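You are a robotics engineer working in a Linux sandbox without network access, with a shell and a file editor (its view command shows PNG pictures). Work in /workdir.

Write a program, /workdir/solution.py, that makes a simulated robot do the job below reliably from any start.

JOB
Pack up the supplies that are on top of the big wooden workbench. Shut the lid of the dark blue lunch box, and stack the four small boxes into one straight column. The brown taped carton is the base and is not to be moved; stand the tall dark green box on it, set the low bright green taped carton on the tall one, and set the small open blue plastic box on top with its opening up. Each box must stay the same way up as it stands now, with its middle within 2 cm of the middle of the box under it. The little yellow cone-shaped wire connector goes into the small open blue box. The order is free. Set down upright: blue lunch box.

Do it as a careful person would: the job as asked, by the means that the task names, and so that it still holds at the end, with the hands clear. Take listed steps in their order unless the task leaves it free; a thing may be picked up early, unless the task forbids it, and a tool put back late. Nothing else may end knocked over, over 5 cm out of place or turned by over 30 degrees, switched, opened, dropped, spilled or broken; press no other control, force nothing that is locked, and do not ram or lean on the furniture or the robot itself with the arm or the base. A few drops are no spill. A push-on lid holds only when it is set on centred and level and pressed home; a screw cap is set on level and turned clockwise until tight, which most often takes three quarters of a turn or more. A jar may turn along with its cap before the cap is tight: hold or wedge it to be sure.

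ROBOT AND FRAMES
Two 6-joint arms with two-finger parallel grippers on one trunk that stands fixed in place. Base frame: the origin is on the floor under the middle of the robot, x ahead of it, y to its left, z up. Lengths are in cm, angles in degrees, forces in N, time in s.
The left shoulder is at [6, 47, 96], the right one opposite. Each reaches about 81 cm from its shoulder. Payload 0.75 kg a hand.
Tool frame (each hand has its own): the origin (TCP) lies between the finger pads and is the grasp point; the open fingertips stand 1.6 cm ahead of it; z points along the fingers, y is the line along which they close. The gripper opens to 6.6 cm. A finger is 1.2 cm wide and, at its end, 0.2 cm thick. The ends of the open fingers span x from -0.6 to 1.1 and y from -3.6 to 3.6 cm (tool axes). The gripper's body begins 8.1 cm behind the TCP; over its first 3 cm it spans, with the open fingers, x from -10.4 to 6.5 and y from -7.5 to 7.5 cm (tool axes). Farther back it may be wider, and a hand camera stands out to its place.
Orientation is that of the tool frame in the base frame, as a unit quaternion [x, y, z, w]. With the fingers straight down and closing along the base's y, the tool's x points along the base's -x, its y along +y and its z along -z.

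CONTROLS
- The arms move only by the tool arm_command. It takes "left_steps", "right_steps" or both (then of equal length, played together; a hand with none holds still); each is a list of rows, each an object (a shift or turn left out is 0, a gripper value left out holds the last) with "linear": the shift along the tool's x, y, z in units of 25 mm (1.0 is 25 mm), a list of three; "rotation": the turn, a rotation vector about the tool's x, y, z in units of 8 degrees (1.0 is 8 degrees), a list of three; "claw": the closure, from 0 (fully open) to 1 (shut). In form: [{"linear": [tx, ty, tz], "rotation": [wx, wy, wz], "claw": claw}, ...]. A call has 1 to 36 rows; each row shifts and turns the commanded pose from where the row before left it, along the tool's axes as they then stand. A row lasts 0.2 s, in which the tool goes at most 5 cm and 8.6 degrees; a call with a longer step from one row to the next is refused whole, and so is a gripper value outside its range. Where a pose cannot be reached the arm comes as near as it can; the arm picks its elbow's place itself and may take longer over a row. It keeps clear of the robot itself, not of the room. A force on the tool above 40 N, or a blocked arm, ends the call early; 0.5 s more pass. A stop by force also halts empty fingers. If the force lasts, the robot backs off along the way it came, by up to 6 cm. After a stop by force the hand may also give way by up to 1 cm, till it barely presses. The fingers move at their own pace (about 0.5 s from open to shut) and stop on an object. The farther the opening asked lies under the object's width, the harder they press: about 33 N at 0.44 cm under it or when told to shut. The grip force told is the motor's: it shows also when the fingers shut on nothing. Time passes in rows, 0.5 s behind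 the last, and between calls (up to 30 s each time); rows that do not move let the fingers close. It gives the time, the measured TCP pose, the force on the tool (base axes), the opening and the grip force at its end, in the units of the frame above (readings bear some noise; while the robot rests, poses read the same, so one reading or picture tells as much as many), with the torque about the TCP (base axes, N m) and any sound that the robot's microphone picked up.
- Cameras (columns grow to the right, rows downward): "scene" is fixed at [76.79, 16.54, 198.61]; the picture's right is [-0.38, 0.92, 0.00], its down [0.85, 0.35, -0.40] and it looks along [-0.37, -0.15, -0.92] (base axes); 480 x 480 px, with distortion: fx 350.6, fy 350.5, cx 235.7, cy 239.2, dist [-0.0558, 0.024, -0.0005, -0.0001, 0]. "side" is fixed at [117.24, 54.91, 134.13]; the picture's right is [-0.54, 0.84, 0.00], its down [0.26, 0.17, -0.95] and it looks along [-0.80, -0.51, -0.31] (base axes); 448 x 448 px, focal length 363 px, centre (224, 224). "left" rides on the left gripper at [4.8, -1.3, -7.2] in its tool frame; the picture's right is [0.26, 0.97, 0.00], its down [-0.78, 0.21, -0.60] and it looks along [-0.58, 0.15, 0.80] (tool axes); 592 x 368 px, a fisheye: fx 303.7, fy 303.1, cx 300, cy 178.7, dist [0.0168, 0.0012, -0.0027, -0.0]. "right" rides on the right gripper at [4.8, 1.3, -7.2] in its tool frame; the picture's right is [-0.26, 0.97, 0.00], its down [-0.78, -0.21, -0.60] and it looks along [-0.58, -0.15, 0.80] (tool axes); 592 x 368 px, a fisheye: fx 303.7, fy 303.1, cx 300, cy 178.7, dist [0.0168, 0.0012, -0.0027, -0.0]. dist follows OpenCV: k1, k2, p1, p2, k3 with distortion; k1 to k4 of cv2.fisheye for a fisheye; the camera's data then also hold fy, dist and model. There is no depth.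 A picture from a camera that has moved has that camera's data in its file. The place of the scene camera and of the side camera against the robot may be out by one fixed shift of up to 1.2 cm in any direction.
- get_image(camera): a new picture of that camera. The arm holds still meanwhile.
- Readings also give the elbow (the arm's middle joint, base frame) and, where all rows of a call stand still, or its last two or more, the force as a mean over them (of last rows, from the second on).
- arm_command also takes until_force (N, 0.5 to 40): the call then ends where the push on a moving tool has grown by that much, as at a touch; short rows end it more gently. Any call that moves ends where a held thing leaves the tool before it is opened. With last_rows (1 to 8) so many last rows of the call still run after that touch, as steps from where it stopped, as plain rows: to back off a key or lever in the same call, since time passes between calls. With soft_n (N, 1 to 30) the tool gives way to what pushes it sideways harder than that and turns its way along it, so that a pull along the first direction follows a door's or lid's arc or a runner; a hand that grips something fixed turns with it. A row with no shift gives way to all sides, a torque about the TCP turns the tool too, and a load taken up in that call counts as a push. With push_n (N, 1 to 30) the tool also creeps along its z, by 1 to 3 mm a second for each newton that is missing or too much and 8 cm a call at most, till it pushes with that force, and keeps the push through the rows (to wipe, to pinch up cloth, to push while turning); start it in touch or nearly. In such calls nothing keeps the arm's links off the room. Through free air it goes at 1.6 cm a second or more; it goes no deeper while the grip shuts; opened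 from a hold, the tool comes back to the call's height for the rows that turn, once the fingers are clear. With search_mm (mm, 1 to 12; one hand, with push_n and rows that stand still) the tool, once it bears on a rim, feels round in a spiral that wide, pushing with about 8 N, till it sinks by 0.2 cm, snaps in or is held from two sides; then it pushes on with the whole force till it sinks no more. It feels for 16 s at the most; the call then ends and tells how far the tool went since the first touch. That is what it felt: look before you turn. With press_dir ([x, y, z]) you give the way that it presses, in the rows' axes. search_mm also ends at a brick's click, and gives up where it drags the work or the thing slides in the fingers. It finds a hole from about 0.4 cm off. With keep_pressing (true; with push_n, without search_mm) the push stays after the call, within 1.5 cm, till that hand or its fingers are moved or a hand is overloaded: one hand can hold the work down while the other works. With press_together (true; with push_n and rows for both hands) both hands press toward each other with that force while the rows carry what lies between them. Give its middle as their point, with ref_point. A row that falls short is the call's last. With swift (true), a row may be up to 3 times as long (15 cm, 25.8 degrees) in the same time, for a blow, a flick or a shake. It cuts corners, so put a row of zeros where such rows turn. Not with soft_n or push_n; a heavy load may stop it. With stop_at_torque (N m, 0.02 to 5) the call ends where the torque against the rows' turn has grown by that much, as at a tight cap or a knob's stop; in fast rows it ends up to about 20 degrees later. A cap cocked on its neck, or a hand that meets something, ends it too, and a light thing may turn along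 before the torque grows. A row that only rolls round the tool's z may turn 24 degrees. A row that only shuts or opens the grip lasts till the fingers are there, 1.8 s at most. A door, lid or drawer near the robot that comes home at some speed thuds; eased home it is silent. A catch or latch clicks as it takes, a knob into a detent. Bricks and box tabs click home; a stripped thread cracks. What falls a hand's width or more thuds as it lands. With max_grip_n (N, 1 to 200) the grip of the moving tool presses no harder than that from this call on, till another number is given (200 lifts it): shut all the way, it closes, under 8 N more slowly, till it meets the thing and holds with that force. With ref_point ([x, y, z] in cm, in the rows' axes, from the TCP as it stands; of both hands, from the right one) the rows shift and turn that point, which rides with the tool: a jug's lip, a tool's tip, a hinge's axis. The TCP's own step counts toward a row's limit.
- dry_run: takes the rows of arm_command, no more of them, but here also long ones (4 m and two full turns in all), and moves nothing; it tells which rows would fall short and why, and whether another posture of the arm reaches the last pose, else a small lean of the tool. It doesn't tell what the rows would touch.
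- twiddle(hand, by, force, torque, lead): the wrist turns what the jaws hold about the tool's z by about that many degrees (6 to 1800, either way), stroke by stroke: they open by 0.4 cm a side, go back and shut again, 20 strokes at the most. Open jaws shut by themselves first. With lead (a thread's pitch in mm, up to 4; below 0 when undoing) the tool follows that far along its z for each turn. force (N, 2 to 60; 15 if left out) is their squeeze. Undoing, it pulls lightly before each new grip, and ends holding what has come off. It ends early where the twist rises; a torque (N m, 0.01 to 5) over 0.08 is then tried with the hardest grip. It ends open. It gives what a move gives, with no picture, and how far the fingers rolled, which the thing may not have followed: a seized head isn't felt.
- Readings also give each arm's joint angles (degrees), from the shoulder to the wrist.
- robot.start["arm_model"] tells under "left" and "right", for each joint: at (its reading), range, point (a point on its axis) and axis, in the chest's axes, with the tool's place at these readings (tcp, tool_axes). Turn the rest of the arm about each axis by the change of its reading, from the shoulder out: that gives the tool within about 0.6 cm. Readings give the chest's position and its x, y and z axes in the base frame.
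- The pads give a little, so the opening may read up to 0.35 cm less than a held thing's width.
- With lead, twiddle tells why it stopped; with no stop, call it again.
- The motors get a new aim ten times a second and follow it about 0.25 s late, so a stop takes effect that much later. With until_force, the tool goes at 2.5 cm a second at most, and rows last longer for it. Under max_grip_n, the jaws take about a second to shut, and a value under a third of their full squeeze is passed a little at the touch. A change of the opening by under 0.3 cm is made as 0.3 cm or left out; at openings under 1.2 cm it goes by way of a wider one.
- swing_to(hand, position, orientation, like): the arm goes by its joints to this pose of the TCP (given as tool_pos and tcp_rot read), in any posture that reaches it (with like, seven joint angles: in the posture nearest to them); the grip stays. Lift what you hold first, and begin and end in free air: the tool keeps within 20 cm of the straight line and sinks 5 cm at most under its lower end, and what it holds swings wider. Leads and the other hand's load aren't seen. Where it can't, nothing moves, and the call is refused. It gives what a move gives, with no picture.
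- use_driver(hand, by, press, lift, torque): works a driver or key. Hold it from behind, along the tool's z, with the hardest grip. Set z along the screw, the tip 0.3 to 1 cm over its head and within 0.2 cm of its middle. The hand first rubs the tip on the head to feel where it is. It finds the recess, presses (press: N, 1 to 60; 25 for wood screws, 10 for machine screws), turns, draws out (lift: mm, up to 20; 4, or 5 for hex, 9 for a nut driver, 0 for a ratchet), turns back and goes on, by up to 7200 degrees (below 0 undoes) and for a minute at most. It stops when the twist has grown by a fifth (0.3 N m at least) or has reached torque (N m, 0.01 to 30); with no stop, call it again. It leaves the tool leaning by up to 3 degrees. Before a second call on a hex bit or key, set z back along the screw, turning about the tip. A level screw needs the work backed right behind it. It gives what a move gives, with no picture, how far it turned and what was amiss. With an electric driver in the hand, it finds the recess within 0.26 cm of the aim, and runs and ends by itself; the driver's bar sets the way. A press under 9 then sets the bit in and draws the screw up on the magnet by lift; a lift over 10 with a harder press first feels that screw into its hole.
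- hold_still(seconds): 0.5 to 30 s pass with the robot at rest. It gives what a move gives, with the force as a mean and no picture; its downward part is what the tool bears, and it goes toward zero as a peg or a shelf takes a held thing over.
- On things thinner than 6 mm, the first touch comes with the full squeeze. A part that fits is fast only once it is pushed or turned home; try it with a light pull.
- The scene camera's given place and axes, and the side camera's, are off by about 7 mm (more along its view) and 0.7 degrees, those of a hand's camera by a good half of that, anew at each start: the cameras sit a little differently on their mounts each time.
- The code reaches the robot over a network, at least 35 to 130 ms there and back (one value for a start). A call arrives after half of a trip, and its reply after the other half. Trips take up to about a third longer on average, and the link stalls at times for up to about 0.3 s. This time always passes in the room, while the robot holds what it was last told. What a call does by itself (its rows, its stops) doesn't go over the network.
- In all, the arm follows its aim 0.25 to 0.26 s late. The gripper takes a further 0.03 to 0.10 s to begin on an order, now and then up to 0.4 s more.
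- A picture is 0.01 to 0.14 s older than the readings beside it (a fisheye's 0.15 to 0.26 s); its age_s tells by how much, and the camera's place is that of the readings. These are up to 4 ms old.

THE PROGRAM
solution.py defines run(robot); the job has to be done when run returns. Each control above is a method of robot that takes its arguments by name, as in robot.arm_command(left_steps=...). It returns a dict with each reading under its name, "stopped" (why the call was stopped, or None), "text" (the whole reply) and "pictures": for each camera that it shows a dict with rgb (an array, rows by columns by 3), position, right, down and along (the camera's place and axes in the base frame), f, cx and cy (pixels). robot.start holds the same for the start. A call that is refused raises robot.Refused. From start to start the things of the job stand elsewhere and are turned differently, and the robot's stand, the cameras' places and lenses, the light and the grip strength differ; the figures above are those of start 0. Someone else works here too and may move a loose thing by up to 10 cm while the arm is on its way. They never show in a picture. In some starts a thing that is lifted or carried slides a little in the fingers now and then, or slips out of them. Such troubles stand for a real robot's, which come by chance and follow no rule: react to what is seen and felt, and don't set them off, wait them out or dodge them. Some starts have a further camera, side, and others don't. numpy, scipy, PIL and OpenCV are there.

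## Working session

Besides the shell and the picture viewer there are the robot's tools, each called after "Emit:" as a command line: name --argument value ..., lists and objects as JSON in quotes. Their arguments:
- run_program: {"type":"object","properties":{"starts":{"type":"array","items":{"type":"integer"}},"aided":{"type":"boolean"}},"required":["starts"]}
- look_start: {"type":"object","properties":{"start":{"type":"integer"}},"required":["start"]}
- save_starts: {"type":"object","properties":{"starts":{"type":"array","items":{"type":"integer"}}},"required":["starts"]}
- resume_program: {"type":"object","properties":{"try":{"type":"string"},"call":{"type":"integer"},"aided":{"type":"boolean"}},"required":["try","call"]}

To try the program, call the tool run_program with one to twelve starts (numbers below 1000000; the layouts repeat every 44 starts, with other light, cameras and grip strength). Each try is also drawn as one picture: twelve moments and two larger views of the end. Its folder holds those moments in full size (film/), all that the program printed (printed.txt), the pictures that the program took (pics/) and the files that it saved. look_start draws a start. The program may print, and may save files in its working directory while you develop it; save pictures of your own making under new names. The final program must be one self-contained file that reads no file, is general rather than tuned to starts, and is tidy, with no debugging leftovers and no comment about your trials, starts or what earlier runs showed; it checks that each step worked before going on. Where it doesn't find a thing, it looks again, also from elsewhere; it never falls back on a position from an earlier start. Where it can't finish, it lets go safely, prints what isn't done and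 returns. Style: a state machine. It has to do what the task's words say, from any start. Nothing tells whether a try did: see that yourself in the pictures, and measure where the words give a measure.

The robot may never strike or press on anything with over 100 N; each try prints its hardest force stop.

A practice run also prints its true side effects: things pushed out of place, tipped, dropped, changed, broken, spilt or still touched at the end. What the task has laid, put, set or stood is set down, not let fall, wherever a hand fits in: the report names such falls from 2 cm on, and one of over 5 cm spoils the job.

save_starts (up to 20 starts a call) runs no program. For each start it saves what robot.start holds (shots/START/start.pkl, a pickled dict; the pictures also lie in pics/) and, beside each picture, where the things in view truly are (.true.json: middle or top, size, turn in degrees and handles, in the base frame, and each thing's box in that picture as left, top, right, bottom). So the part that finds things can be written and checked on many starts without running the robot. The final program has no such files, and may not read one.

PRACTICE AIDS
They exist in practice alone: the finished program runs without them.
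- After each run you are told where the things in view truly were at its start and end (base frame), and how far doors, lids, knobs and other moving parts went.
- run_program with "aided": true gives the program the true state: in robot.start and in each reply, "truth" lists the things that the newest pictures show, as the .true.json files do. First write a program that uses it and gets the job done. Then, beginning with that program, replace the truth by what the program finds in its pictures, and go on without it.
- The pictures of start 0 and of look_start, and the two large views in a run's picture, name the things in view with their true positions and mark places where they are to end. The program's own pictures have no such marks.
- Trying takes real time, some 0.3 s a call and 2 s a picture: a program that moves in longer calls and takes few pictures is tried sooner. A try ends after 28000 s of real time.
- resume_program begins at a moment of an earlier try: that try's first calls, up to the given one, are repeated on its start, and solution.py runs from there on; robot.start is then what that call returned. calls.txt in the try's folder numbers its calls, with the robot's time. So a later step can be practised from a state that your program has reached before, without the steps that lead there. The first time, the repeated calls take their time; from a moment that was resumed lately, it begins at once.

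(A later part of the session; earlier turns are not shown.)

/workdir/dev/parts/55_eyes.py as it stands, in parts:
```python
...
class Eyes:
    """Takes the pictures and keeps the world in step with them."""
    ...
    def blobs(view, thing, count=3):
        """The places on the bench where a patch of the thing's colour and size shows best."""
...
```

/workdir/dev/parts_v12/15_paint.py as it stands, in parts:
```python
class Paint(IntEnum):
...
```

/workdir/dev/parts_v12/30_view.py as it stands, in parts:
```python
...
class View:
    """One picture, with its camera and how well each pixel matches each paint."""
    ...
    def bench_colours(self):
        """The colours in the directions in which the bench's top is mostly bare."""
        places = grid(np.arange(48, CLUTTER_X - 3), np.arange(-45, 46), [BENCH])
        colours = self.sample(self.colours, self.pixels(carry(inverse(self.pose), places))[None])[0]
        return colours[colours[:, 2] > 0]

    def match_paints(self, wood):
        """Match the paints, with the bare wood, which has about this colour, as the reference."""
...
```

Emit:
run_program --starts '[294,295,296,297,298,299,300,301,331,302,303,304]'

```text
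start 294: the program ran to its end; ended at 925 s after 440 calls; force stops 0; side effects: none; picture: runs/072_start294/film.png
truly, at the start (base frame, cm): lunch box lid middle [42.8, -29.0, 101.0], turned to 105.0 degrees (shut 0.0, open 105.0); screw box middle [61.9, -8.9, 97.5], turned 0.0 degrees; box of cabinet screws middle [63.6, 4.7, 93.0], turned 170.0 degrees; box of brads middle [60.1, 28.5, 92.0], turned 0.0 degrees; wall box middle [49.8, 48.0, 93.5], turned 0.0 degrees; wire connector middle [48.0, 38.7, 91.2], turned 51.0 degrees; lunch box middle [54.0, -29.0, 92.1], turned 90.0 degrees
truly, at the end (base frame, cm): lunch box lid middle [54.3, -28.9, 96.7], turned to -0.0 degrees (shut 0.0, open 105.0); screw box middle [63.5, 4.9, 103.5], turned 155.0 degrees; box of cabinet screws middle [63.6, 4.7, 93.0], turned 170.0 degrees; box of brads middle [63.3, 5.0, 113.0], turned -32.0 degrees; wall box middle [63.1, 5.0, 118.5], turned -32.0 degrees; wire connector middle [63.1, 3.9, 116.0], turned -149.0 degrees; lunch box middle [54.1, -28.9, 92.2], turned 90.0 degrees
truly, parts that move: lunch box lid turns from 0 (shut) to 105 (open) degrees: 105 at the start, -0 to 105 on the way, -0 at the end; hanging cleat second screw slides from 0 (shut) to 18 (open) mm: 0 at the start, 0 to 0 on the way, 0 at the end; hanging cleat first screw slides from 0 (shut) to 18 (open) mm: 0 at the start, 0 to 0 on the way, 0 at the end
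STOW: the wire connector slipped out of the fingers
STACK: the tall dark green box slipped out of the fingers
STACK: the tall dark green box slipped out of the fingers
The job is done.

start 295: the program ran to its end; ended at 699 s after 355 calls; force stops 0; side effects: none; picture: runs/072_start295/film.png
truly, at the start (base frame, cm): lunch box lid middle [42.8, -44.0, 101.0], turned to 105.0 degrees (shut 0.0, open 105.0); screw box middle [54.5, -23.2, 97.5], turned 0.0 degrees; box of cabinet screws middle [58.5, -5.3, 93.0], turned 167.0 degrees; box of brads middle [62.6, 13.0, 92.0], turned 0.0 degrees; wall box middle [57.5, 39.5, 93.5], turned 0.0 degrees; wire connector middle [60.4, 21.4, 91.2], turned 153.0 degrees
truly, at the end (base frame, cm): lunch box lid middle [54.1, -44.0, 96.7], turned to -0.0 degrees (shut 0.0, open 105.0); screw box middle [58.4, -5.3, 103.5], turned 3.0 degrees; box of cabinet screws middle [58.5, -5.3, 93.0], turned 167.0 degrees; box of brads middle [58.3, -5.4, 113.0], turned 25.0 degrees; wall box middle [58.3, -5.6, 118.5], turned 26.0 degrees; wire connector middle [56.7, -7.6, 116.0], turned 159.0 degrees; lunch box middle [53.9, -44.0, 92.2], turned 90.0 degrees
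truly, parts that move: lunch box lid turns from 0 (shut) to 105 (open) degrees: 105 at the start, -0 to 105 on the way, -0 at the end; hanging cleat first screw slides from 0 (shut) to 18 (open) mm: 0 at the start, 0 to 0 on the way, 0 at the end; hanging cleat second screw slides from 0 (shut) to 18 (open) mm: 0 at the start, 0 to 0 on the way, 0 at the end; heat gun switch turns from 0 (shut) to 50 (open) degrees: -0 at the start, -0 to -0 on the way, -0 at the end
The job is done.

start 296: the program ran to its end; ended at 720 s after 382 calls; force stops 0; side effects: none; picture: runs/072_start296/film.png
truly, at the start (base frame, cm): lunch box lid middle [42.8, -44.0, 101.0], turned to 105.0 degrees (shut 0.0, open 105.0); screw box middle [64.7, -23.9, 97.5], turned 0.0 degrees; box of cabinet screws middle [56.2, -8.9, 93.0], turned -49.0 degrees; box of brads middle [49.1, 20.7, 92.0], turned 0.0 degrees; wall box middle [57.9, 32.7, 93.5], turned 0.0 degrees; wire connector middle [51.3, 14.5, 91.2], turned 126.0 degrees; lunch box middle [54.0, -44.0, 92.1], turned 90.0 degrees
truly, at the end (base frame, cm): lunch box lid middle [54.1, -44.0, 96.7], turned to -0.0 degrees (shut 0.0, open 105.0); screw box middle [56.3, -9.0, 103.5], turned -11.0 degrees; box of cabinet screws middle [56.2, -8.9, 93.0], turned -49.0 degrees; box of brads middle [56.4, -9.4, 113.0], turned 12.0 degrees; wall box middle [56.4, -9.5, 118.5], turned 21.0 degrees; wire connector middle [59.0, -10.0, 116.0], turned 83.0 degrees; lunch box middle [53.9, -44.0, 92.2], turned 90.0 degrees
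truly, parts that move: lunch box lid turns from 0 (shut) to 105 (open) degrees: 105 at the start, -0 to 105 on the way, -0 at the end; hanging cleat first screw slides from 0 (shut) to 18 (open) mm: 0 at the start, 0 to 0 on the way, 0 at the end
STACK: the bright green carton slipped out of the fingers
The job is done.

start 297: the program ran to its end; ended at 538 s after 282 calls; force stops 0; side effects: none; picture: runs/072_start297/film.png
truly, at the start (base frame, cm): lunch box lid middle [42.8, -39.0, 101.0], turned to 105.0 degrees (shut 0.0, open 105.0); screw box middle [63.3, -19.9, 97.5], turned 0.0 degrees; box of cabinet screws middle [58.8, -3.0, 93.0], turned 111.0 degrees; box of brads middle [60.4, 18.7, 92.0], turned 0.0 degrees; wall box middle [55.7, 34.1, 93.5], turned 0.0 degrees; wire connector middle [61.9, 13.3, 91.2], turned -118.0 degrees
truly, at the end (base frame, cm): lunch box lid middle [54.3, -38.9, 96.7], turned to -0.0 degrees (shut 0.0, open 105.0); screw box middle [59.0, -3.2, 103.5], turned 58.0 degrees; box of cabinet screws middle [58.8, -3.0, 93.0], turned 111.0 degrees; box of brads middle [59.2, -2.9, 113.0], turned -39.0 degrees; wall box middle [58.8, -2.9, 118.5], turned -41.0 degrees; wire connector middle [59.0, -4.3, 116.0], turned 100.0 degrees; lunch box middle [54.0, -38.9, 92.2], turned 90.0 degrees
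truly, parts that move: lunch box lid turns from 0 (shut) to 105 (open) degrees: 105 at the start, -0 to 105 on the way, -0 at the end; hanging cleat first screw slides from 0 (shut) to 18 (open) mm: 0 at the start, 0 to 0 on the way, 0 at the end; hanging cleat second screw slides from 0 (shut) to 18 (open) mm: 0 at the start, 0 to 0 on the way, 0 at the end
The job is done.

start 298: the program ran to its end; ended at 608 s after 330 calls; force stops 0; side effects: none; picture: runs/072_start298/film.png
truly, at the start (base frame, cm): lunch box lid middle [42.8, -29.0, 101.0], turned to 105.0 degrees (shut 0.0, open 105.0); screw box middle [54.5, -8.8, 97.5], turned 0.0 degrees; box of cabinet screws middle [66.2, 5.6, 93.0], turned -126.0 degrees; box of brads middle [57.6, 21.3, 92.0], turned 0.0 degrees; wall box middle [59.4, 38.0, 93.5], turned 0.0 degrees; wire connector middle [49.8, 18.5, 91.2], turned 117.0 degrees; lunch box middle [54.0, -29.0, 92.1], turned 90.0 degrees
truly, at the end (base frame, cm): lunch box lid middle [54.5, -29.0, 96.7], turned to -0.0 degrees (shut 0.0, open 105.0); screw box middle [66.2, 5.4, 103.5], turned 158.0 degrees; box of cabinet screws middle [66.2, 5.6, 93.0], turned -126.0 degrees; box of brads middle [65.6, 5.6, 113.0], turned -37.0 degrees; wall box middle [65.4, 5.7, 118.5], turned -37.0 degrees; wire connector middle [67.4, 3.2, 116.0], turned -150.0 degrees; lunch box middle [54.3, -29.0, 92.2], turned 90.0 degrees
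truly, parts that move: lunch box lid turns from 0 (shut) to 105 (open) degrees: 105 at the start, -0 to 105 on the way, -0 at the end; hanging cleat first screw slides from 0 (shut) to 18 (open) mm: 0 at the start, 0 to 0 on the way, 0 at the end; hanging cleat second screw slides from 0 (shut) to 18 (open) mm: 0 at the start, 0 to 0 on the way, 0 at the end; nailing block first nail slides from 0 (shut) to 25 (open) mm: 0 at the start, 0 to 0 on the way, 0 at the end
The job is done.

start 299: the program ran to its end; ended at 610 s after 333 calls; force stops 0; side effects: none; picture: runs/072_start299/film.png
truly, at the start (base frame, cm): lunch box lid middle [42.8, -49.0, 101.0], turned to 105.0 degrees (shut 0.0, open 105.0); screw box middle [67.1, -20.3, 97.5], turned 0.0 degrees; box of cabinet screws middle [61.5, -6.0, 93.0], turned 87.0 degrees; box of brads middle [48.4, 3.1, 92.0], turned 0.0 degrees; wall box middle [66.0, 30.2, 93.5], turned 0.0 degrees; wire connector middle [57.3, 5.0, 91.2], turned 21.0 degrees
truly, at the end (base frame, cm): lunch box lid middle [54.2, -49.0, 96.7], turned to -0.0 degrees (shut 0.0, open 105.0); screw box middle [61.4, -5.9, 103.5], turned 58.0 degrees; box of cabinet screws middle [61.5, -6.0, 93.0], turned 87.0 degrees; box of brads middle [61.4, -6.2, 113.0], turned 41.0 degrees; wall box middle [61.4, -6.6, 118.5], turned -139.0 degrees; wire connector middle [62.9, -6.8, 116.0], turned -32.0 degrees; lunch box middle [54.0, -49.0, 92.2], turned 90.0 degrees
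truly, parts that move: lunch box lid turns from 0 (shut) to 105 (open) degrees: 105 at the start, -0 to 105 on the way, -0 at the end; heat gun switch turns from 0 (shut) to 50 (open) degrees: -0 at the start, -0 to -0 on the way, -0 at the end; hanging cleat first screw slides from 0 (shut) to 18 (open) mm: 0 at the start, 0 to 0 on the way, 0 at the end
The job is done.

start 300: the program ran to its end; ended at 579 s after 321 calls; force stops 0; side effects: none; picture: runs/072_start300/film.png
truly, at the start (base frame, cm): lunch box lid middle [42.8, -39.0, 101.0], turned to 105.0 degrees (shut 0.0, open 105.0); screw box middle [61.5, -10.0, 97.5], turned 0.0 degrees; box of cabinet screws middle [57.5, 0.8, 93.0], turned 165.0 degrees; box of brads middle [60.3, 9.9, 92.0], turned 0.0 degrees; wall box middle [61.4, 37.8, 93.5], turned 0.0 degrees; wire connector middle [56.5, 32.3, 91.2], turned 96.0 degrees; lunch box middle [54.0, -39.0, 92.1], turned 90.0 degrees
truly, at the end (base frame, cm): lunch box lid middle [54.0, -39.0, 96.7], turned to -0.0 degrees (shut 0.0, open 105.0); screw box middle [57.4, 0.4, 103.5], turned 29.0 degrees; box of cabinet screws middle [57.5, 0.8, 93.0], turned 165.0 degrees; box of brads middle [57.5, 0.5, 113.0], turned -38.0 degrees; wall box middle [57.4, 0.6, 118.5], turned -38.0 degrees; wire connector middle [59.8, -0.3, 116.0], turned 49.0 degrees; lunch box middle [53.7, -39.0, 92.2], turned 90.0 degrees
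truly, parts that move: lunch box lid turns from 0 (shut) to 105 (open) degrees: 105 at the start, -0 to 105 on the way, -0 at the end; hanging cleat first screw slides from 0 (shut) to 18 (open) mm: 0 at the start, 0 to 0 on the way, 0 at the end; hanging cleat second screw slides from 0 (shut) to 18 (open) mm: 0 at the start, 0 to 0 on the way, 0 at the end; heat gun switch turns from 0 (shut) to 50 (open) degrees: -0 at the start, -0 to -0 on the way, -0 at the end
The job is done.

start 301: the program ran to its end; ended at 772 s after 472 calls; force stops 0; side effects: none; picture: runs/072_start301/film.png
truly, at the start (base frame, cm): lunch box lid middle [47.8, -44.0, 101.0], turned to 105.0 degrees (shut 0.0, open 105.0); screw box middle [66.4, -20.2, 97.5], turned 0.0 degrees; box of cabinet screws middle [66.5, -7.4, 93.0], turned 35.0 degrees; box of brads middle [56.5, 7.9, 92.0], turned 0.0 degrees; wall box middle [68.5, 37.2, 93.5], turned 0.0 degrees; wire connector middle [61.5, 23.5, 91.2], turned 77.0 degrees
truly, at the end (base frame, cm): lunch box lid middle [59.4, -44.0, 96.7], turned to -0.0 degrees (shut 0.0, open 105.0); screw box middle [66.6, -7.6, 103.5], turned 44.0 degrees; box of cabinet screws middle [66.5, -7.4, 93.0], turned 35.0 degrees; box of brads middle [66.7, -7.8, 113.0], turned 35.0 degrees; wall box middle [66.8, -8.1, 118.5], turned 35.0 degrees; wire connector middle [68.7, -8.1, 116.6], turned 153.0 degrees; lunch box middle [59.1, -44.0, 92.2], turned 90.0 degrees
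truly, parts that move: lunch box lid turns from 0 (shut) to 105 (open) degrees: 105 at the start, -0 to 105 on the way, -0 at the end; hanging cleat first screw slides from 0 (shut) to 18 (open) mm: 0 at the start, 0 to 0 on the way, 0 at the end; hanging cleat second screw slides from 0 (shut) to 18 (open) mm: 0 at the start, 0 to 0 on the way, 0 at the end; heat gun switch turns from 0 (shut) to 50 (open) degrees: -0 at the start, -0 to -0 on the way, -0 at the end
The job is done.

start 331: the program ran to its end; ended at 686 s after 417 calls; force stops 15, the hardest at 40 N; side effects: none; picture: runs/072_start331/film.png
truly, at the start (base frame, cm): lunch box lid middle [42.8, -49.0, 101.0], turned to 105.0 degrees (shut 0.0, open 105.0); screw box middle [56.7, -25.3, 97.5], turned 0.0 degrees; box of cabinet screws middle [66.2, -7.7, 93.0], turned 27.0 degrees; box of brads middle [53.2, 5.9, 92.0], turned 0.0 degrees; wall box middle [62.2, 13.5, 93.5], turned 0.0 degrees; wire connector middle [47.1, 25.9, 91.2], turned -93.0 degrees
truly, at the end (base frame, cm): lunch box lid middle [54.4, -49.0, 96.7], turned to -0.0 degrees (shut 0.0, open 105.0); screw box middle [65.9, -7.6, 103.5], turned 21.0 degrees; box of cabinet screws middle [66.2, -7.7, 93.0], turned 27.0 degrees; box of brads middle [66.1, -7.9, 113.0], turned 28.0 degrees; wall box middle [66.0, -8.1, 118.5], turned 29.0 degrees; wire connector middle [67.0, -7.0, 116.0], turned 105.0 degrees; lunch box middle [54.1, -49.0, 92.2], turned 90.0 degrees
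truly, parts that move: lunch box lid turns from 0 (shut) to 105 (open) degrees: 105 at the start, -0 to 105 on the way, -0 at the end; voltage pen power button slides from 0 (shut) to 3 (open) mm: -0 at the start, -0 to -0 on the way, -0 at the end
The job is done.

start 302: the program ran to its end; ended at 487 s after 268 calls; force stops 0; side effects: none; picture: runs/072_start302/film.png
truly, at the start (base frame, cm): lunch box lid middle [42.8, -29.0, 101.0], turned to 105.0 degrees (shut 0.0, open 105.0); screw box middle [57.2, -0.2, 97.5], turned 0.0 degrees; box of cabinet screws middle [59.1, 10.3, 93.0], turned 13.0 degrees; box of brads middle [58.0, 25.0, 92.0], turned 0.0 degrees; wall box middle [64.2, 34.1, 93.5], turned 0.0 degrees; wire connector middle [49.9, 43.8, 91.2], turned 48.0 degrees; lunch box middle [54.0, -29.0, 92.1], turned 90.0 degrees
truly, at the end (base frame, cm): lunch box lid middle [54.1, -29.1, 96.7], turned to -0.0 degrees (shut 0.0, open 105.0); screw box middle [58.9, 10.0, 103.5], turned 13.0 degrees; box of cabinet screws middle [59.1, 10.3, 93.0], turned 13.0 degrees; box of brads middle [59.2, 10.0, 113.0], turned -17.0 degrees; wall box middle [59.1, 10.1, 118.5], turned -18.0 degrees; wire connector middle [61.0, 9.5, 116.0], turned 82.0 degrees; lunch box middle [53.8, -29.1, 92.2], turned 90.0 degrees
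truly, parts that move: lunch box lid turns from 0 (shut) to 105 (open) degrees: 105 at the start, -0 to 105 on the way, -0 at the end; hanging cleat first screw slides from 0 (shut) to 18 (open) mm: 0 at the start, 0 to 0 on the way, 0 at the end; hanging cleat second screw slides from 0 (shut) to 18 (open) mm: 0 at the start, 0 to 0 on the way, 0 at the end; heat gun switch turns from 0 (shut) to 50 (open) degrees: -0 at the start, -0 to -0 on the way, -0 at the end; voltage pen power button slides from 0 (shut) to 3 (open) mm: -0 at the start, -0 to -0 on the way, -0 at the end
The job is done.

start 303: the program ran to its end; ended at 689 s after 356 calls; force stops 0; side effects: none; picture: runs/072_start303/film.png
truly, at the start (base frame, cm): lunch box lid middle [42.8, -49.0, 101.0], turned to 105.0 degrees (shut 0.0, open 105.0); screw box middle [66.3, -23.1, 97.5], turned 0.0 degrees; box of cabinet screws middle [54.9, -7.4, 93.0], turned 17.0 degrees; box of brads middle [66.1, 8.6, 92.0], turned 0.0 degrees; wall box middle [49.5, 29.8, 93.5], turned 0.0 degrees; wire connector middle [46.1, 1.5, 91.2], turned 93.0 degrees
truly, at the end (base frame, cm): lunch box lid middle [54.2, -49.0, 96.7], turned to -0.0 degrees (shut 0.0, open 105.0); screw box middle [54.8, -7.4, 103.5], turned 16.0 degrees; box of cabinet screws middle [54.9, -7.4, 93.0], turned 17.0 degrees; box of brads middle [54.8, -7.5, 113.0], turned 16.0 degrees; wall box middle [54.7, -7.6, 118.5], turned 25.0 degrees; wire connector middle [52.9, -7.8, 116.0], turned -142.0 degrees; lunch box middle [53.9, -49.0, 92.2], turned 90.0 degrees
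truly, parts that move: lunch box lid turns from 0 (shut) to 105 (open) degrees: 105 at the start, -0 to 105 on the way, -0 at the end; hanging cleat first screw slides from 0 (shut) to 18 (open) mm: 0 at the start, 0 to 0 on the way, 0 at the end; hanging cleat second screw slides from 0 (shut) to 18 (open) mm: 0 at the start, 0 to 0 on the way, 0 at the end; voltage pen power button slides from 0 (shut) to 3 (open) mm: -0 at the start, -0 to -0 on the way, -0 at the end; heat gun switch turns from 0 (shut) to 50 (open) degrees: -0 at the start, -0 to -0 on the way, -0 at the end
The job is done.

start 304: the program ran to its end; ended at 842 s after 498 calls; force stops 0; side effects: none; picture: runs/072_start304/film.png
truly, at the start (base frame, cm): lunch box lid middle [47.8, -44.0, 101.0], turned to 105.0 degrees (shut 0.0, open 105.0); screw box middle [69.0, -25.1, 97.5], turned 0.0 degrees; box of cabinet screws middle [67.0, -14.7, 93.0], turned 28.0 degrees; box of brads middle [62.6, 11.2, 92.0], turned 0.0 degrees; wall box middle [55.8, 27.6, 93.5], turned 0.0 degrees; wire connector middle [51.3, 17.8, 91.2], turned -58.0 degrees
truly, at the end (base frame, cm): lunch box lid middle [59.0, -44.0, 96.7], turned to -0.0 degrees (shut 0.0, open 105.0); screw box middle [67.0, -14.9, 103.5], turned 29.0 degrees; box of cabinet screws middle [67.0, -14.7, 93.0], turned 28.0 degrees; box of brads middle [67.2, -15.3, 113.0], turned -151.0 degrees; wall box middle [67.1, -15.5, 118.5], turned 28.0 degrees; wire connector middle [67.7, -16.0, 116.0], turned 88.0 degrees; lunch box middle [58.7, -44.0, 92.2], turned 90.0 degrees
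truly, parts that move: lunch box lid turns from 0 (shut) to 105 (open) degrees: 105 at the start, -0 to 105 on the way, -0 at the end; hanging cleat first screw slides from 0 (shut) to 18 (open) mm: 0 at the start, 0 to 0 on the way, 0 at the end; hanging cleat second screw slides from 0 (shut) to 18 (open) mm: 0 at the start, 0 to 0 on the way, 0 at the end
SET_ASIDE: the bright green carton slipped out of the fingers
The job is done.
```

Emit:
run_program --starts '[305,306,307,308,309,310,311,312,313,314,315,316]'

```text
start 305: the program ran to its end; ended at 853 s after 478 calls; force stops 0; side effects: none; picture: runs/073_start305/film.png
truly, at the start (base frame, cm): lunch box lid middle [47.8, -34.0, 101.0], turned to 105.0 degrees (shut 0.0, open 105.0); screw box middle [69.0, -10.6, 97.5], turned 0.0 degrees; box of cabinet screws middle [56.7, 15.6, 93.0], turned 82.0 degrees; box of brads middle [67.6, 17.8, 92.0], turned 0.0 degrees; wall box middle [57.5, 32.5, 93.5], turned 0.0 degrees; wire connector middle [70.5, 31.0, 91.2], turned -103.0 degrees
truly, at the end (base frame, cm): lunch box lid middle [59.0, -34.0, 96.7], turned to -0.0 degrees (shut 0.0, open 105.0); screw box middle [56.9, 15.4, 103.5], turned -77.0 degrees; box of cabinet screws middle [56.7, 15.6, 93.0], turned 82.0 degrees; box of brads middle [57.0, 15.8, 113.0], turned -76.0 degrees; wall box middle [57.2, 16.0, 118.5], turned -59.0 degrees; wire connector middle [57.7, 13.5, 116.0], turned -140.0 degrees
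truly, parts that move: lunch box lid turns from 0 (shut) to 105 (open) degrees: 105 at the start, -0 to 105 on the way, -0 at the end; hanging cleat first screw slides from 0 (shut) to 18 (open) mm: 0 at the start, 0 to 0 on the way, 0 at the end; hanging cleat second screw slides from 0 (shut) to 18 (open) mm: 0 at the start, 0 to 0 on the way, 0 at the end
The job is done.

start 306: the program ran to its end; ended at 595 s after 293 calls; force stops 0; side effects: none; picture: runs/073_start306/film.png
truly, at the start (base frame, cm): lunch box lid middle [42.8, -29.0, 101.0], turned to 105.0 degrees (shut 0.0, open 105.0); screw box middle [57.3, -4.4, 97.5], turned 0.0 degrees; box of cabinet screws middle [65.4, 13.6, 93.0], turned -145.0 degrees; box of brads middle [49.6, 17.5, 92.0], turned 0.0 degrees; wall box middle [52.2, 35.1, 93.5], turned 0.0 degrees; wire connector middle [67.3, 31.8, 91.2], turned -6.0 degrees; lunch box middle [54.0, -29.0, 92.1], turned 90.0 degrees
truly, at the end (base frame, cm): lunch box lid middle [54.5, -28.9, 96.7], turned to -0.0 degrees (shut 0.0, open 105.0); screw box middle [65.2, 13.4, 103.5], turned 177.0 degrees; box of cabinet screws middle [65.4, 13.6, 93.0], turned -145.0 degrees; box of brads middle [65.1, 13.5, 113.0], turned -26.0 degrees; wall box middle [65.2, 13.7, 118.5], turned -27.0 degrees; wire connector middle [64.6, 14.8, 116.0], turned -16.0 degrees; lunch box middle [54.2, -28.9, 92.2], turned 90.0 degrees
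truly, parts that move: lunch box lid turns from 0 (shut) to 105 (open) degrees: 105 at the start, -0 to 105 on the way, -0 at the end; hanging cleat first screw slides from 0 (shut) to 18 (open) mm: 0 at the start, 0 to 0 on the way, 0 at the end; hanging cleat second screw slides from 0 (shut) to 18 (open) mm: 0 at the start, 0 to 0 on the way, 0 at the end; voltage pen power button slides from 0 (shut) to 3 (open) mm: -0 at the start, -0 to -0 on the way, -0 at the end; heat gun switch turns from 0 (shut) to 50 (open) degrees: -0 at the start, -0 to -0 on the way, -0 at the end; nailing block first nail slides from 0 (shut) to 25 (open) mm: 0 at the start, 0 to 0 on the way, 0 at the end
The job is done.

start 307: the program ran to its end; ended at 547 s after 333 calls; force stops 0; side effects: none; picture: runs/073_start307/film.png
truly, at the start (base frame, cm): lunch box lid middle [42.8, -34.0, 101.0], turned to 105.0 degrees (shut 0.0, open 105.0); screw box middle [62.7, -4.7, 97.5], turned 0.0 degrees; box of cabinet screws middle [49.9, -4.9, 93.0], turned -5.0 degrees; box of brads middle [58.8, 14.3, 92.0], turned 0.0 degrees; wall box middle [57.4, 34.0, 93.5], turned 0.0 degrees; wire connector middle [57.2, 41.1, 91.2], turned -15.0 degrees; lunch box middle [54.0, -34.0, 92.1], turned 90.0 degrees
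truly, at the end (base frame, cm): lunch box lid middle [54.4, -34.0, 96.7], turned to -0.0 degrees (shut 0.0, open 105.0); screw box middle [49.8, -5.0, 103.5], turned -5.0 degrees; box of cabinet screws middle [49.9, -4.9, 93.0], turned -5.0 degrees; box of brads middle [49.8, -4.8, 113.0], turned -38.0 degrees; wall box middle [49.7, -4.8, 118.5], turned -40.0 degrees; wire connector middle [51.8, -6.4, 116.0], turned 26.0 degrees; lunch box middle [54.1, -34.0, 92.2], turned 90.0 degrees
truly, parts that move: lunch box lid turns from 0 (shut) to 105 (open) degrees: 105 at the start, -0 to 105 on the way, -0 at the end; hanging cleat first screw slides from 0 (shut) to 18 (open) mm: 0 at the start, 0 to 0 on the way, 0 at the end; hanging cleat second screw slides from 0 (shut) to 18 (open) mm: 0 at the start, 0 to 0 on the way, 0 at the end
The job is done.

start 308: the program ran to its end; ended at 796 s after 386 calls; force stops 0; side effects: none; picture: runs/073_start308/film.png
truly, at the start (base frame, cm): lunch box lid middle [42.8, -39.0, 101.0], turned to 105.0 degrees (shut 0.0, open 105.0); screw box middle [49.0, -18.6, 97.5], turned 0.0 degrees; box of cabinet screws middle [64.9, -6.8, 93.0], turned -127.0 degrees; box of brads middle [66.4, 12.7, 92.0], turned 0.0 degrees; wall box middle [60.7, 43.8, 93.5], turned 0.0 degrees; wire connector middle [62.1, 24.6, 91.2], turned 125.0 degrees; lunch box middle [54.0, -39.0, 92.1], turned 90.0 degrees
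truly, at the end (base frame, cm): lunch box lid middle [54.5, -39.0, 96.7], turned to -0.0 degrees (shut 0.0, open 105.0); screw box middle [64.6, -6.8, 103.5], turned 45.0 degrees; box of cabinet screws middle [64.9, -6.8, 93.0], turned -127.0 degrees; box of brads middle [64.6, -7.1, 112.9], turned -142.0 degrees; wall box middle [64.7, -7.2, 118.4], turned -142.0 degrees; wire connector middle [65.9, -7.6, 115.9], turned -98.0 degrees; lunch box middle [54.2, -39.0, 92.2], turned 90.0 degrees
truly, parts that move: lunch box lid turns from 0 (shut) to 105 (open) degrees: 105 at the start, -0 to 105 on the way, -0 at the end; hanging cleat first screw slides from 0 (shut) to 18 (open) mm: 0 at the start, 0 to 0 on the way, 0 at the end; hanging cleat second screw slides from 0 (shut) to 18 (open) mm: 0 at the start, 0 to 0 on the way, 0 at the end; heat gun switch turns from 0 (shut) to 50 (open) degrees: -0 at the start, -0 to -0 on the way, -0 at the end; voltage pen power button slides from 0 (shut) to 3 (open) mm: -0 at the start, -0 to -0 on the way, -0 at the end
PICK: the bright green carton does not show in front of the fingers
The job is done.

start 309: the program ran to its end; ended at 517 s after 269 calls; force stops 0; side effects: none; picture: runs/073_start309/film.png
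truly, at the start (base frame, cm): lunch box lid middle [42.8, -39.0, 101.0], turned to 105.0 degrees (shut 0.0, open 105.0); screw box middle [64.2, -8.0, 97.5], turned 0.0 degrees; box of cabinet screws middle [51.0, 1.8, 93.0], turned 46.0 degrees; box of brads middle [50.3, 21.8, 92.0], turned 0.0 degrees; wall box middle [55.3, 29.2, 93.5], turned 0.0 degrees; wire connector middle [65.2, 20.6, 91.2], turned 71.0 degrees; lunch box middle [54.0, -39.0, 92.1], turned 90.0 degrees
truly, at the end (base frame, cm): lunch box lid middle [54.1, -38.9, 96.7], turned to -0.0 degrees (shut 0.0, open 105.0); screw box middle [50.7, 1.8, 103.5], turned 37.0 degrees; box of cabinet screws middle [51.0, 1.8, 93.0], turned 46.0 degrees; box of brads middle [50.8, 1.7, 113.0], turned -16.0 degrees; wall box middle [50.8, 1.8, 118.5], turned -31.0 degrees; wire connector middle [53.8, 1.0, 116.0], turned -117.0 degrees; lunch box middle [53.8, -38.9, 92.2], turned 90.0 degrees
truly, parts that move: lunch box lid turns from 0 (shut) to 105 (open) degrees: 105 at the start, -0 to 105 on the way, -0 at the end; hanging cleat first screw slides from 0 (shut) to 18 (open) mm: 0 at the start, 0 to 0 on the way, 0 at the end; hanging cleat second screw slides from 0 (shut) to 18 (open) mm: 0 at the start, 0 to 0 on the way, 0 at the end
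The job is done.

start 310: the program ran to its end; ended at 522 s after 258 calls; force stops 0; side effects: none; picture: runs/073_start310/film.png
truly, at the start (base frame, cm): lunch box lid middle [42.8, -39.0, 101.0], turned to 105.0 degrees (shut 0.0, open 105.0); screw box middle [64.0, -22.9, 97.5], turned 0.0 degrees; box of cabinet screws middle [50.0, 2.3, 93.0], turned -33.0 degrees; box of brads middle [61.4, 16.5, 92.0], turned 0.0 degrees; wall box middle [64.9, 39.6, 93.5], turned 0.0 degrees; wire connector middle [62.4, 31.1, 91.2], turned -78.0 degrees
truly, at the end (base frame, cm): lunch box lid middle [54.0, -39.1, 96.7], turned to -0.0 degrees (shut 0.0, open 105.0); screw box middle [49.8, 2.4, 103.5], turned 12.0 degrees; box of cabinet screws middle [50.0, 2.3, 93.0], turned -33.0 degrees; box of brads middle [49.8, 2.5, 113.0], turned -10.0 degrees; wall box middle [49.8, 2.8, 118.5], turned -25.0 degrees; wire connector middle [52.9, 2.4, 116.6], turned -178.0 degrees; lunch box middle [53.8, -39.1, 92.2], turned 90.0 degrees
truly, parts that move: lunch box lid turns from 0 (shut) to 105 (open) degrees: 105 at the start, -0 to 105 on the way, -0 at the end; hanging cleat first screw slides from 0 (shut) to 18 (open) mm: 0 at the start, 0 to 0 on the way, 0 at the end; hanging cleat second screw slides from 0 (shut) to 18 (open) mm: 0 at the start, 0 to 0 on the way, 0 at the end; heat gun switch turns from 0 (shut) to 50 (open) degrees: -0 at the start, -0 to -0 on the way, -0 at the end
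PICK: the bright green carton does not show in front of the fingers
The job is done.

start 311: the program ran to its end; ended at 534 s after 289 calls; force stops 1, the hardest at 40 N; side effects: none; picture: runs/073_start311/film.png
truly, at the start (base frame, cm): lunch box lid middle [42.8, -39.0, 101.0], turned to 105.0 degrees (shut 0.0, open 105.0); screw box middle [64.8, -17.7, 97.5], turned 0.0 degrees; box of cabinet screws middle [58.1, -1.7, 93.0], turned -125.0 degrees; box of brads middle [65.8, 16.8, 92.0], turned 0.0 degrees; wall box middle [57.3, 30.6, 93.5], turned 0.0 degrees; wire connector middle [46.9, 12.1, 91.2], turned -42.0 degrees
truly, at the end (base frame, cm): lunch box lid middle [53.9, -39.0, 96.7], turned to -0.0 degrees (shut 0.0, open 105.0); screw box middle [58.2, -2.0, 103.5], turned 56.0 degrees; box of cabinet screws middle [58.1, -1.7, 93.0], turned -125.0 degrees; box of brads middle [58.2, -1.8, 113.0], turned -41.0 degrees; wall box middle [58.2, -1.8, 118.5], turned -42.0 degrees; wire connector middle [59.6, -2.2, 116.6], turned 2.0 degrees; lunch box middle [53.7, -39.0, 92.2], turned 90.0 degrees
truly, parts that move: lunch box lid turns from 0 (shut) to 105 (open) degrees: 105 at the start, -0 to 105 on the way, -0 at the end; hanging cleat first screw slides from 0 (shut) to 18 (open) mm: 0 at the start, 0 to 0 on the way, 0 at the end; hanging cleat second screw slides from 0 (shut) to 18 (open) mm: 0 at the start, 0 to 0 on the way, 0 at the end; voltage pen power button slides from 0 (shut) to 3 (open) mm: -0 at the start, -0 to -0 on the way, -0 at the end
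The job is done.

start 312: the program ran to its end; ended at 724 s after 384 calls; force stops 0; side effects: none; picture: runs/073_start312/film.png
truly, at the start (base frame, cm): lunch box lid middle [42.8, -39.0, 101.0], turned to 105.0 degrees (shut 0.0, open 105.0); screw box middle [63.9, -10.2, 97.5], turned 0.0 degrees; box of cabinet screws middle [52.0, -11.8, 93.0], turned -118.0 degrees; box of brads middle [60.8, 7.6, 92.0], turned 0.0 degrees; wall box middle [66.8, 34.6, 93.5], turned 0.0 degrees; wire connector middle [65.2, 20.4, 91.2], turned 21.0 degrees; lunch box middle [54.0, -39.0, 92.1], turned 90.0 degrees
truly, at the end (base frame, cm): lunch box lid middle [54.0, -39.0, 96.7], turned to -0.0 degrees (shut 0.0, open 105.0); screw box middle [52.1, -11.7, 103.5], turned 60.0 degrees; box of cabinet screws middle [52.0, -11.8, 93.0], turned -118.0 degrees; box of brads middle [52.0, -11.9, 113.0], turned 60.0 degrees; wall box middle [52.3, -12.2, 118.5], turned 60.0 degrees; wire connector middle [53.6, -11.8, 116.0], turned 88.0 degrees; lunch box middle [53.7, -39.0, 92.2], turned 90.0 degrees
truly, parts that move: lunch box lid turns from 0 (shut) to 105 (open) degrees: 105 at the start, -0 to 105 on the way, -0 at the end; hanging cleat first screw slides from 0 (shut) to 18 (open) mm: 0 at the start, 0 to 0 on the way, 0 at the end; hanging cleat second screw slides from 0 (shut) to 18 (open) mm: 0 at the start, 0 to 0 on the way, 0 at the end; voltage pen power button slides from 0 (shut) to 3 (open) mm: -0 at the start, -0 to -0 on the way, -0 at the end; heat gun switch turns from 0 (shut) to 50 (open) degrees: -0 at the start, -0 to -0 on the way, -0 at the end
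The job is done.

start 313: the program ran to its end; ended at 836 s after 450 calls; force stops 0; side effects: none; picture: runs/073_start313/film.png
truly, at the start (base frame, cm): lunch box lid middle [47.8, -34.0, 101.0], turned to 105.0 degrees (shut 0.0, open 105.0); screw box middle [58.5, -3.6, 97.5], turned 0.0 degrees; box of cabinet screws middle [57.4, 7.9, 93.0], turned 111.0 degrees; box of brads middle [69.3, 9.7, 92.0], turned 0.0 degrees; wall box middle [66.7, 42.8, 93.5], turned 0.0 degrees; wire connector middle [58.8, 26.2, 91.2], turned 48.0 degrees
truly, at the end (base frame, cm): lunch box lid middle [59.0, -34.1, 96.7], turned to -0.0 degrees (shut 0.0, open 105.0); screw box middle [57.4, 7.8, 103.5], turned 52.0 degrees; box of cabinet screws middle [57.4, 7.9, 93.0], turned 111.0 degrees; box of brads middle [57.1, 7.8, 113.0], turned -17.0 degrees; wall box middle [56.9, 7.8, 118.5], turned -25.0 degrees; wire connector middle [59.5, 6.9, 116.6], turned -106.0 degrees
truly, parts that move: lunch box lid turns from 0 (shut) to 105 (open) degrees: 105 at the start, -0 to 105 on the way, -0 at the end; hanging cleat first screw slides from 0 (shut) to 18 (open) mm: 0 at the start, 0 to 0 on the way, 0 at the end; hanging cleat second screw slides from 0 (shut) to 18 (open) mm: 0 at the start, 0 to 0 on the way, 0 at the end; heat gun switch turns from 0 (shut) to 50 (open) degrees: -0 at the start, -0 to -0 on the way, -0 at the end; voltage pen power button slides from 0 (shut) to 3 (open) mm: -0 at the start, -0 to -0 on the way, -0 at the end
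PULL: the bright green carton did not follow the finger
PULL: the bright green carton did not follow the finger
The job is done.

start 314: the program ran to its end; ended at 664 s after 340 calls; force stops 0; side effects: none; picture: runs/073_start314/film.png
truly, at the start (base frame, cm): lunch box lid middle [42.8, -49.0, 101.0], turned to 105.0 degrees (shut 0.0, open 105.0); screw box middle [48.3, -26.8, 97.5], turned 0.0 degrees; box of cabinet screws middle [61.7, -14.1, 93.0], turned -120.0 degrees; box of brads middle [59.5, -1.6, 92.0], turned 0.0 degrees; wall box middle [57.8, 29.9, 93.5], turned 0.0 degrees; wire connector middle [51.0, 10.0, 91.2], turned 176.0 degrees
truly, at the end (base frame, cm): lunch box lid middle [54.4, -49.0, 96.7], turned to -0.0 degrees (shut 0.0, open 105.0); screw box middle [61.4, -13.8, 103.5], turned 59.0 degrees; box of cabinet screws middle [61.7, -14.1, 93.0], turned -121.0 degrees; box of brads middle [61.3, -13.9, 113.0], turned 51.0 degrees; wall box middle [61.2, -13.8, 118.5], turned -136.0 degrees; wire connector middle [62.1, -12.8, 116.0], turned 24.0 degrees; lunch box middle [54.1, -49.0, 92.2], turned 90.0 degrees
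truly, parts that move: lunch box lid turns from 0 (shut) to 105 (open) degrees: 105 at the start, -0 to 105 on the way, -0 at the end; hanging cleat second screw slides from 0 (shut) to 18 (open) mm: 0 at the start, 0 to 0 on the way, 0 at the end; heat gun switch turns from 0 (shut) to 50 (open) degrees: -0 at the start, -0 to -0 on the way, -0 at the end
PICK: the bright green carton does not show in front of the fingers
The job is done.

start 315: the program ran to its end; ended at 481 s after 246 calls; force stops 0; side effects: none; picture: runs/073_start315/film.png
truly, at the start (base frame, cm): lunch box lid middle [42.8, -39.0, 101.0], turned to 105.0 degrees (shut 0.0, open 105.0); screw box middle [62.2, -20.8, 97.5], turned 0.0 degrees; box of cabinet screws middle [59.4, -1.7, 93.0], turned -163.0 degrees; box of brads middle [48.4, 15.1, 92.0], turned 0.0 degrees; wall box middle [59.1, 39.7, 93.5], turned 0.0 degrees; wire connector middle [59.3, 18.3, 91.2], turned -75.0 degrees; lunch box middle [54.0, -39.0, 92.1], turned 90.0 degrees
truly, at the end (base frame, cm): lunch box lid middle [54.5, -39.0, 96.7], turned to -0.0 degrees (shut 0.0, open 105.0); screw box middle [59.4, -2.1, 103.5], turned 25.0 degrees; box of cabinet screws middle [59.4, -1.7, 93.0], turned -163.0 degrees; box of brads middle [59.5, -1.8, 113.0], turned -42.0 degrees; wall box middle [59.6, -1.4, 118.5], turned -42.0 degrees; wire connector middle [60.2, -0.9, 116.0], turned -12.0 degrees; lunch box middle [54.2, -39.0, 92.2], turned 90.0 degrees
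truly, parts that move: lunch box lid turns from 0 (shut) to 105 (open) degrees: 105 at the start, -0 to 105 on the way, -0 at the end; hanging cleat first screw slides from 0 (shut) to 18 (open) mm: 0 at the start, 0 to 0 on the way, 0 at the end; hanging cleat second screw slides from 0 (shut) to 18 (open) mm: 0 at the start, 0 to 0 on the way, 0 at the end; heat gun switch turns from 0 (shut) to 50 (open) degrees: -0 at the start, -0 to -0 on the way, -0 at the end
The job is done.

start 316: the program ran to its end; ended at 579 s after 275 calls; force stops 0; side effects: none; picture: runs/073_start316/film.png
truly, at the start (base frame, cm): lunch box lid middle [42.8, -34.0, 101.0], turned to 105.0 degrees (shut 0.0, open 105.0); screw box middle [53.3, -18.7, 97.5], turned 0.0 degrees; box of cabinet screws middle [50.5, -3.8, 93.0], turned -51.0 degrees; box of brads middle [55.1, 12.5, 92.0], turned 0.0 degrees; wall box middle [65.5, 44.8, 93.5], turned 0.0 degrees; wire connector middle [62.2, 22.6, 91.2], turned -86.0 degrees; lunch box middle [54.0, -34.0, 92.1], turned 90.0 degrees
truly, at the end (base frame, cm): lunch box lid middle [54.4, -34.0, 96.7], turned to -0.0 degrees (shut 0.0, open 105.0); screw box middle [50.4, -4.0, 103.5], turned 91.0 degrees; box of cabinet screws middle [50.5, -3.8, 93.0], turned -51.0 degrees; box of brads middle [50.6, -3.6, 113.0], turned -52.0 degrees; wall box middle [50.6, -3.5, 118.5], turned -51.0 degrees; wire connector middle [51.4, -4.4, 116.6], turned -171.0 degrees; lunch box middle [54.1, -34.0, 92.2], turned 90.0 degrees
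truly, parts that move: lunch box lid turns from 0 (shut) to 105 (open) degrees: 105 at the start, -0 to 105 on the way, -0 at the end; heat gun switch turns from 0 (shut) to 50 (open) degrees: -0 at the start, -0 to -0 on the way, -0 at the end; hanging cleat first screw slides from 0 (shut) to 18 (open) mm: 0 at the start, 0 to 0 on the way, 0 at the end
The job is done.
```

```bash
cd /workdir/dev; cat > t3.py <<'EOF'
import glob, json, cv2, numpy as np, sys, os
sys.path.insert(0, '/workdir/dev'); import final_v7 as S
def load(f):
    d = json.load(open(f[:-4] + '.json')); d['rgb'] = cv2.imread(f)[..., ::-1]; return d
for run in ('073_start308', '073_start310', '073_start314', '068_start285', '067_start275', '067_start277', '066_start258'):
    fs = sorted(glob.glob('../runs/%s/pics/*_scene.png' % run)); out = []
    for f in fs[1:9]:
        v = S.View(load(f), 'scene'); c = np.vstack([S.WOOD, v.bench_colours()]); lit = c[:, 2] > np.percentile(c[:, 2], 85) - .35; v.match_paints(np.median(c[lit], 0))
        class T: size = np.array([9, 5, 4.]); paints = [S.Paint.GREEN]
        b = next(S.Eyes.blobs(v, T), None); out.append('%s:%s' % (os.path.basename(f)[:3], None if b is None else tuple(b[:2].round().astype(int).tolist())))
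    print(run, ' '.join(out))
EOF
python3 t3.py
```

```text
073_start308 006:(66, 16) 031:(66, 16) 046:(66, 16) 107:(66, 16) 163:(66, 16) 207:(50, 0) 216:(53, -4) 262:(50, 8)
073_start310 012:(62, 16) 038:(62, 16) 055:(62, 16) 123:(62, 16) 156:(62, 16) 165:(64, 24) 228:(50, 6) 286:None
073_start314 008:(60, 1) 033:(60, 1) 044:(60, 1) 114:(60, 1) 180:(60, 1) 189:(52, -2) 287:(64, -14) 327:(64, -15)
068_start285 010:(55, 3) 042:(55, 3) 055:(55, 3) 098:(55, 3) 174:(55, 3) 210:(55, 2) 219:(64, 6) 283:(64, 6)
067_start275 013:(62, 24) 047:(62, 24) 074:(62, 24) 140:(62, 24) 186:(62, 24) 243:(62, 24) 252:(54, 20) 343:(57, 15)
067_start277 012:(62, 16) 053:(62, 16) 079:(62, 16) 137:(62, 16) 171:(62, 16) 180:(67, 14) 215:(70, 18) 216:(70, 18)
066_start258 013:(58, 24) 039:(58, 24) 060:(58, 24) 122:(58, 24) 179:(58, 24) 189:(66, 22) 250:(61, 14) 297:None
```

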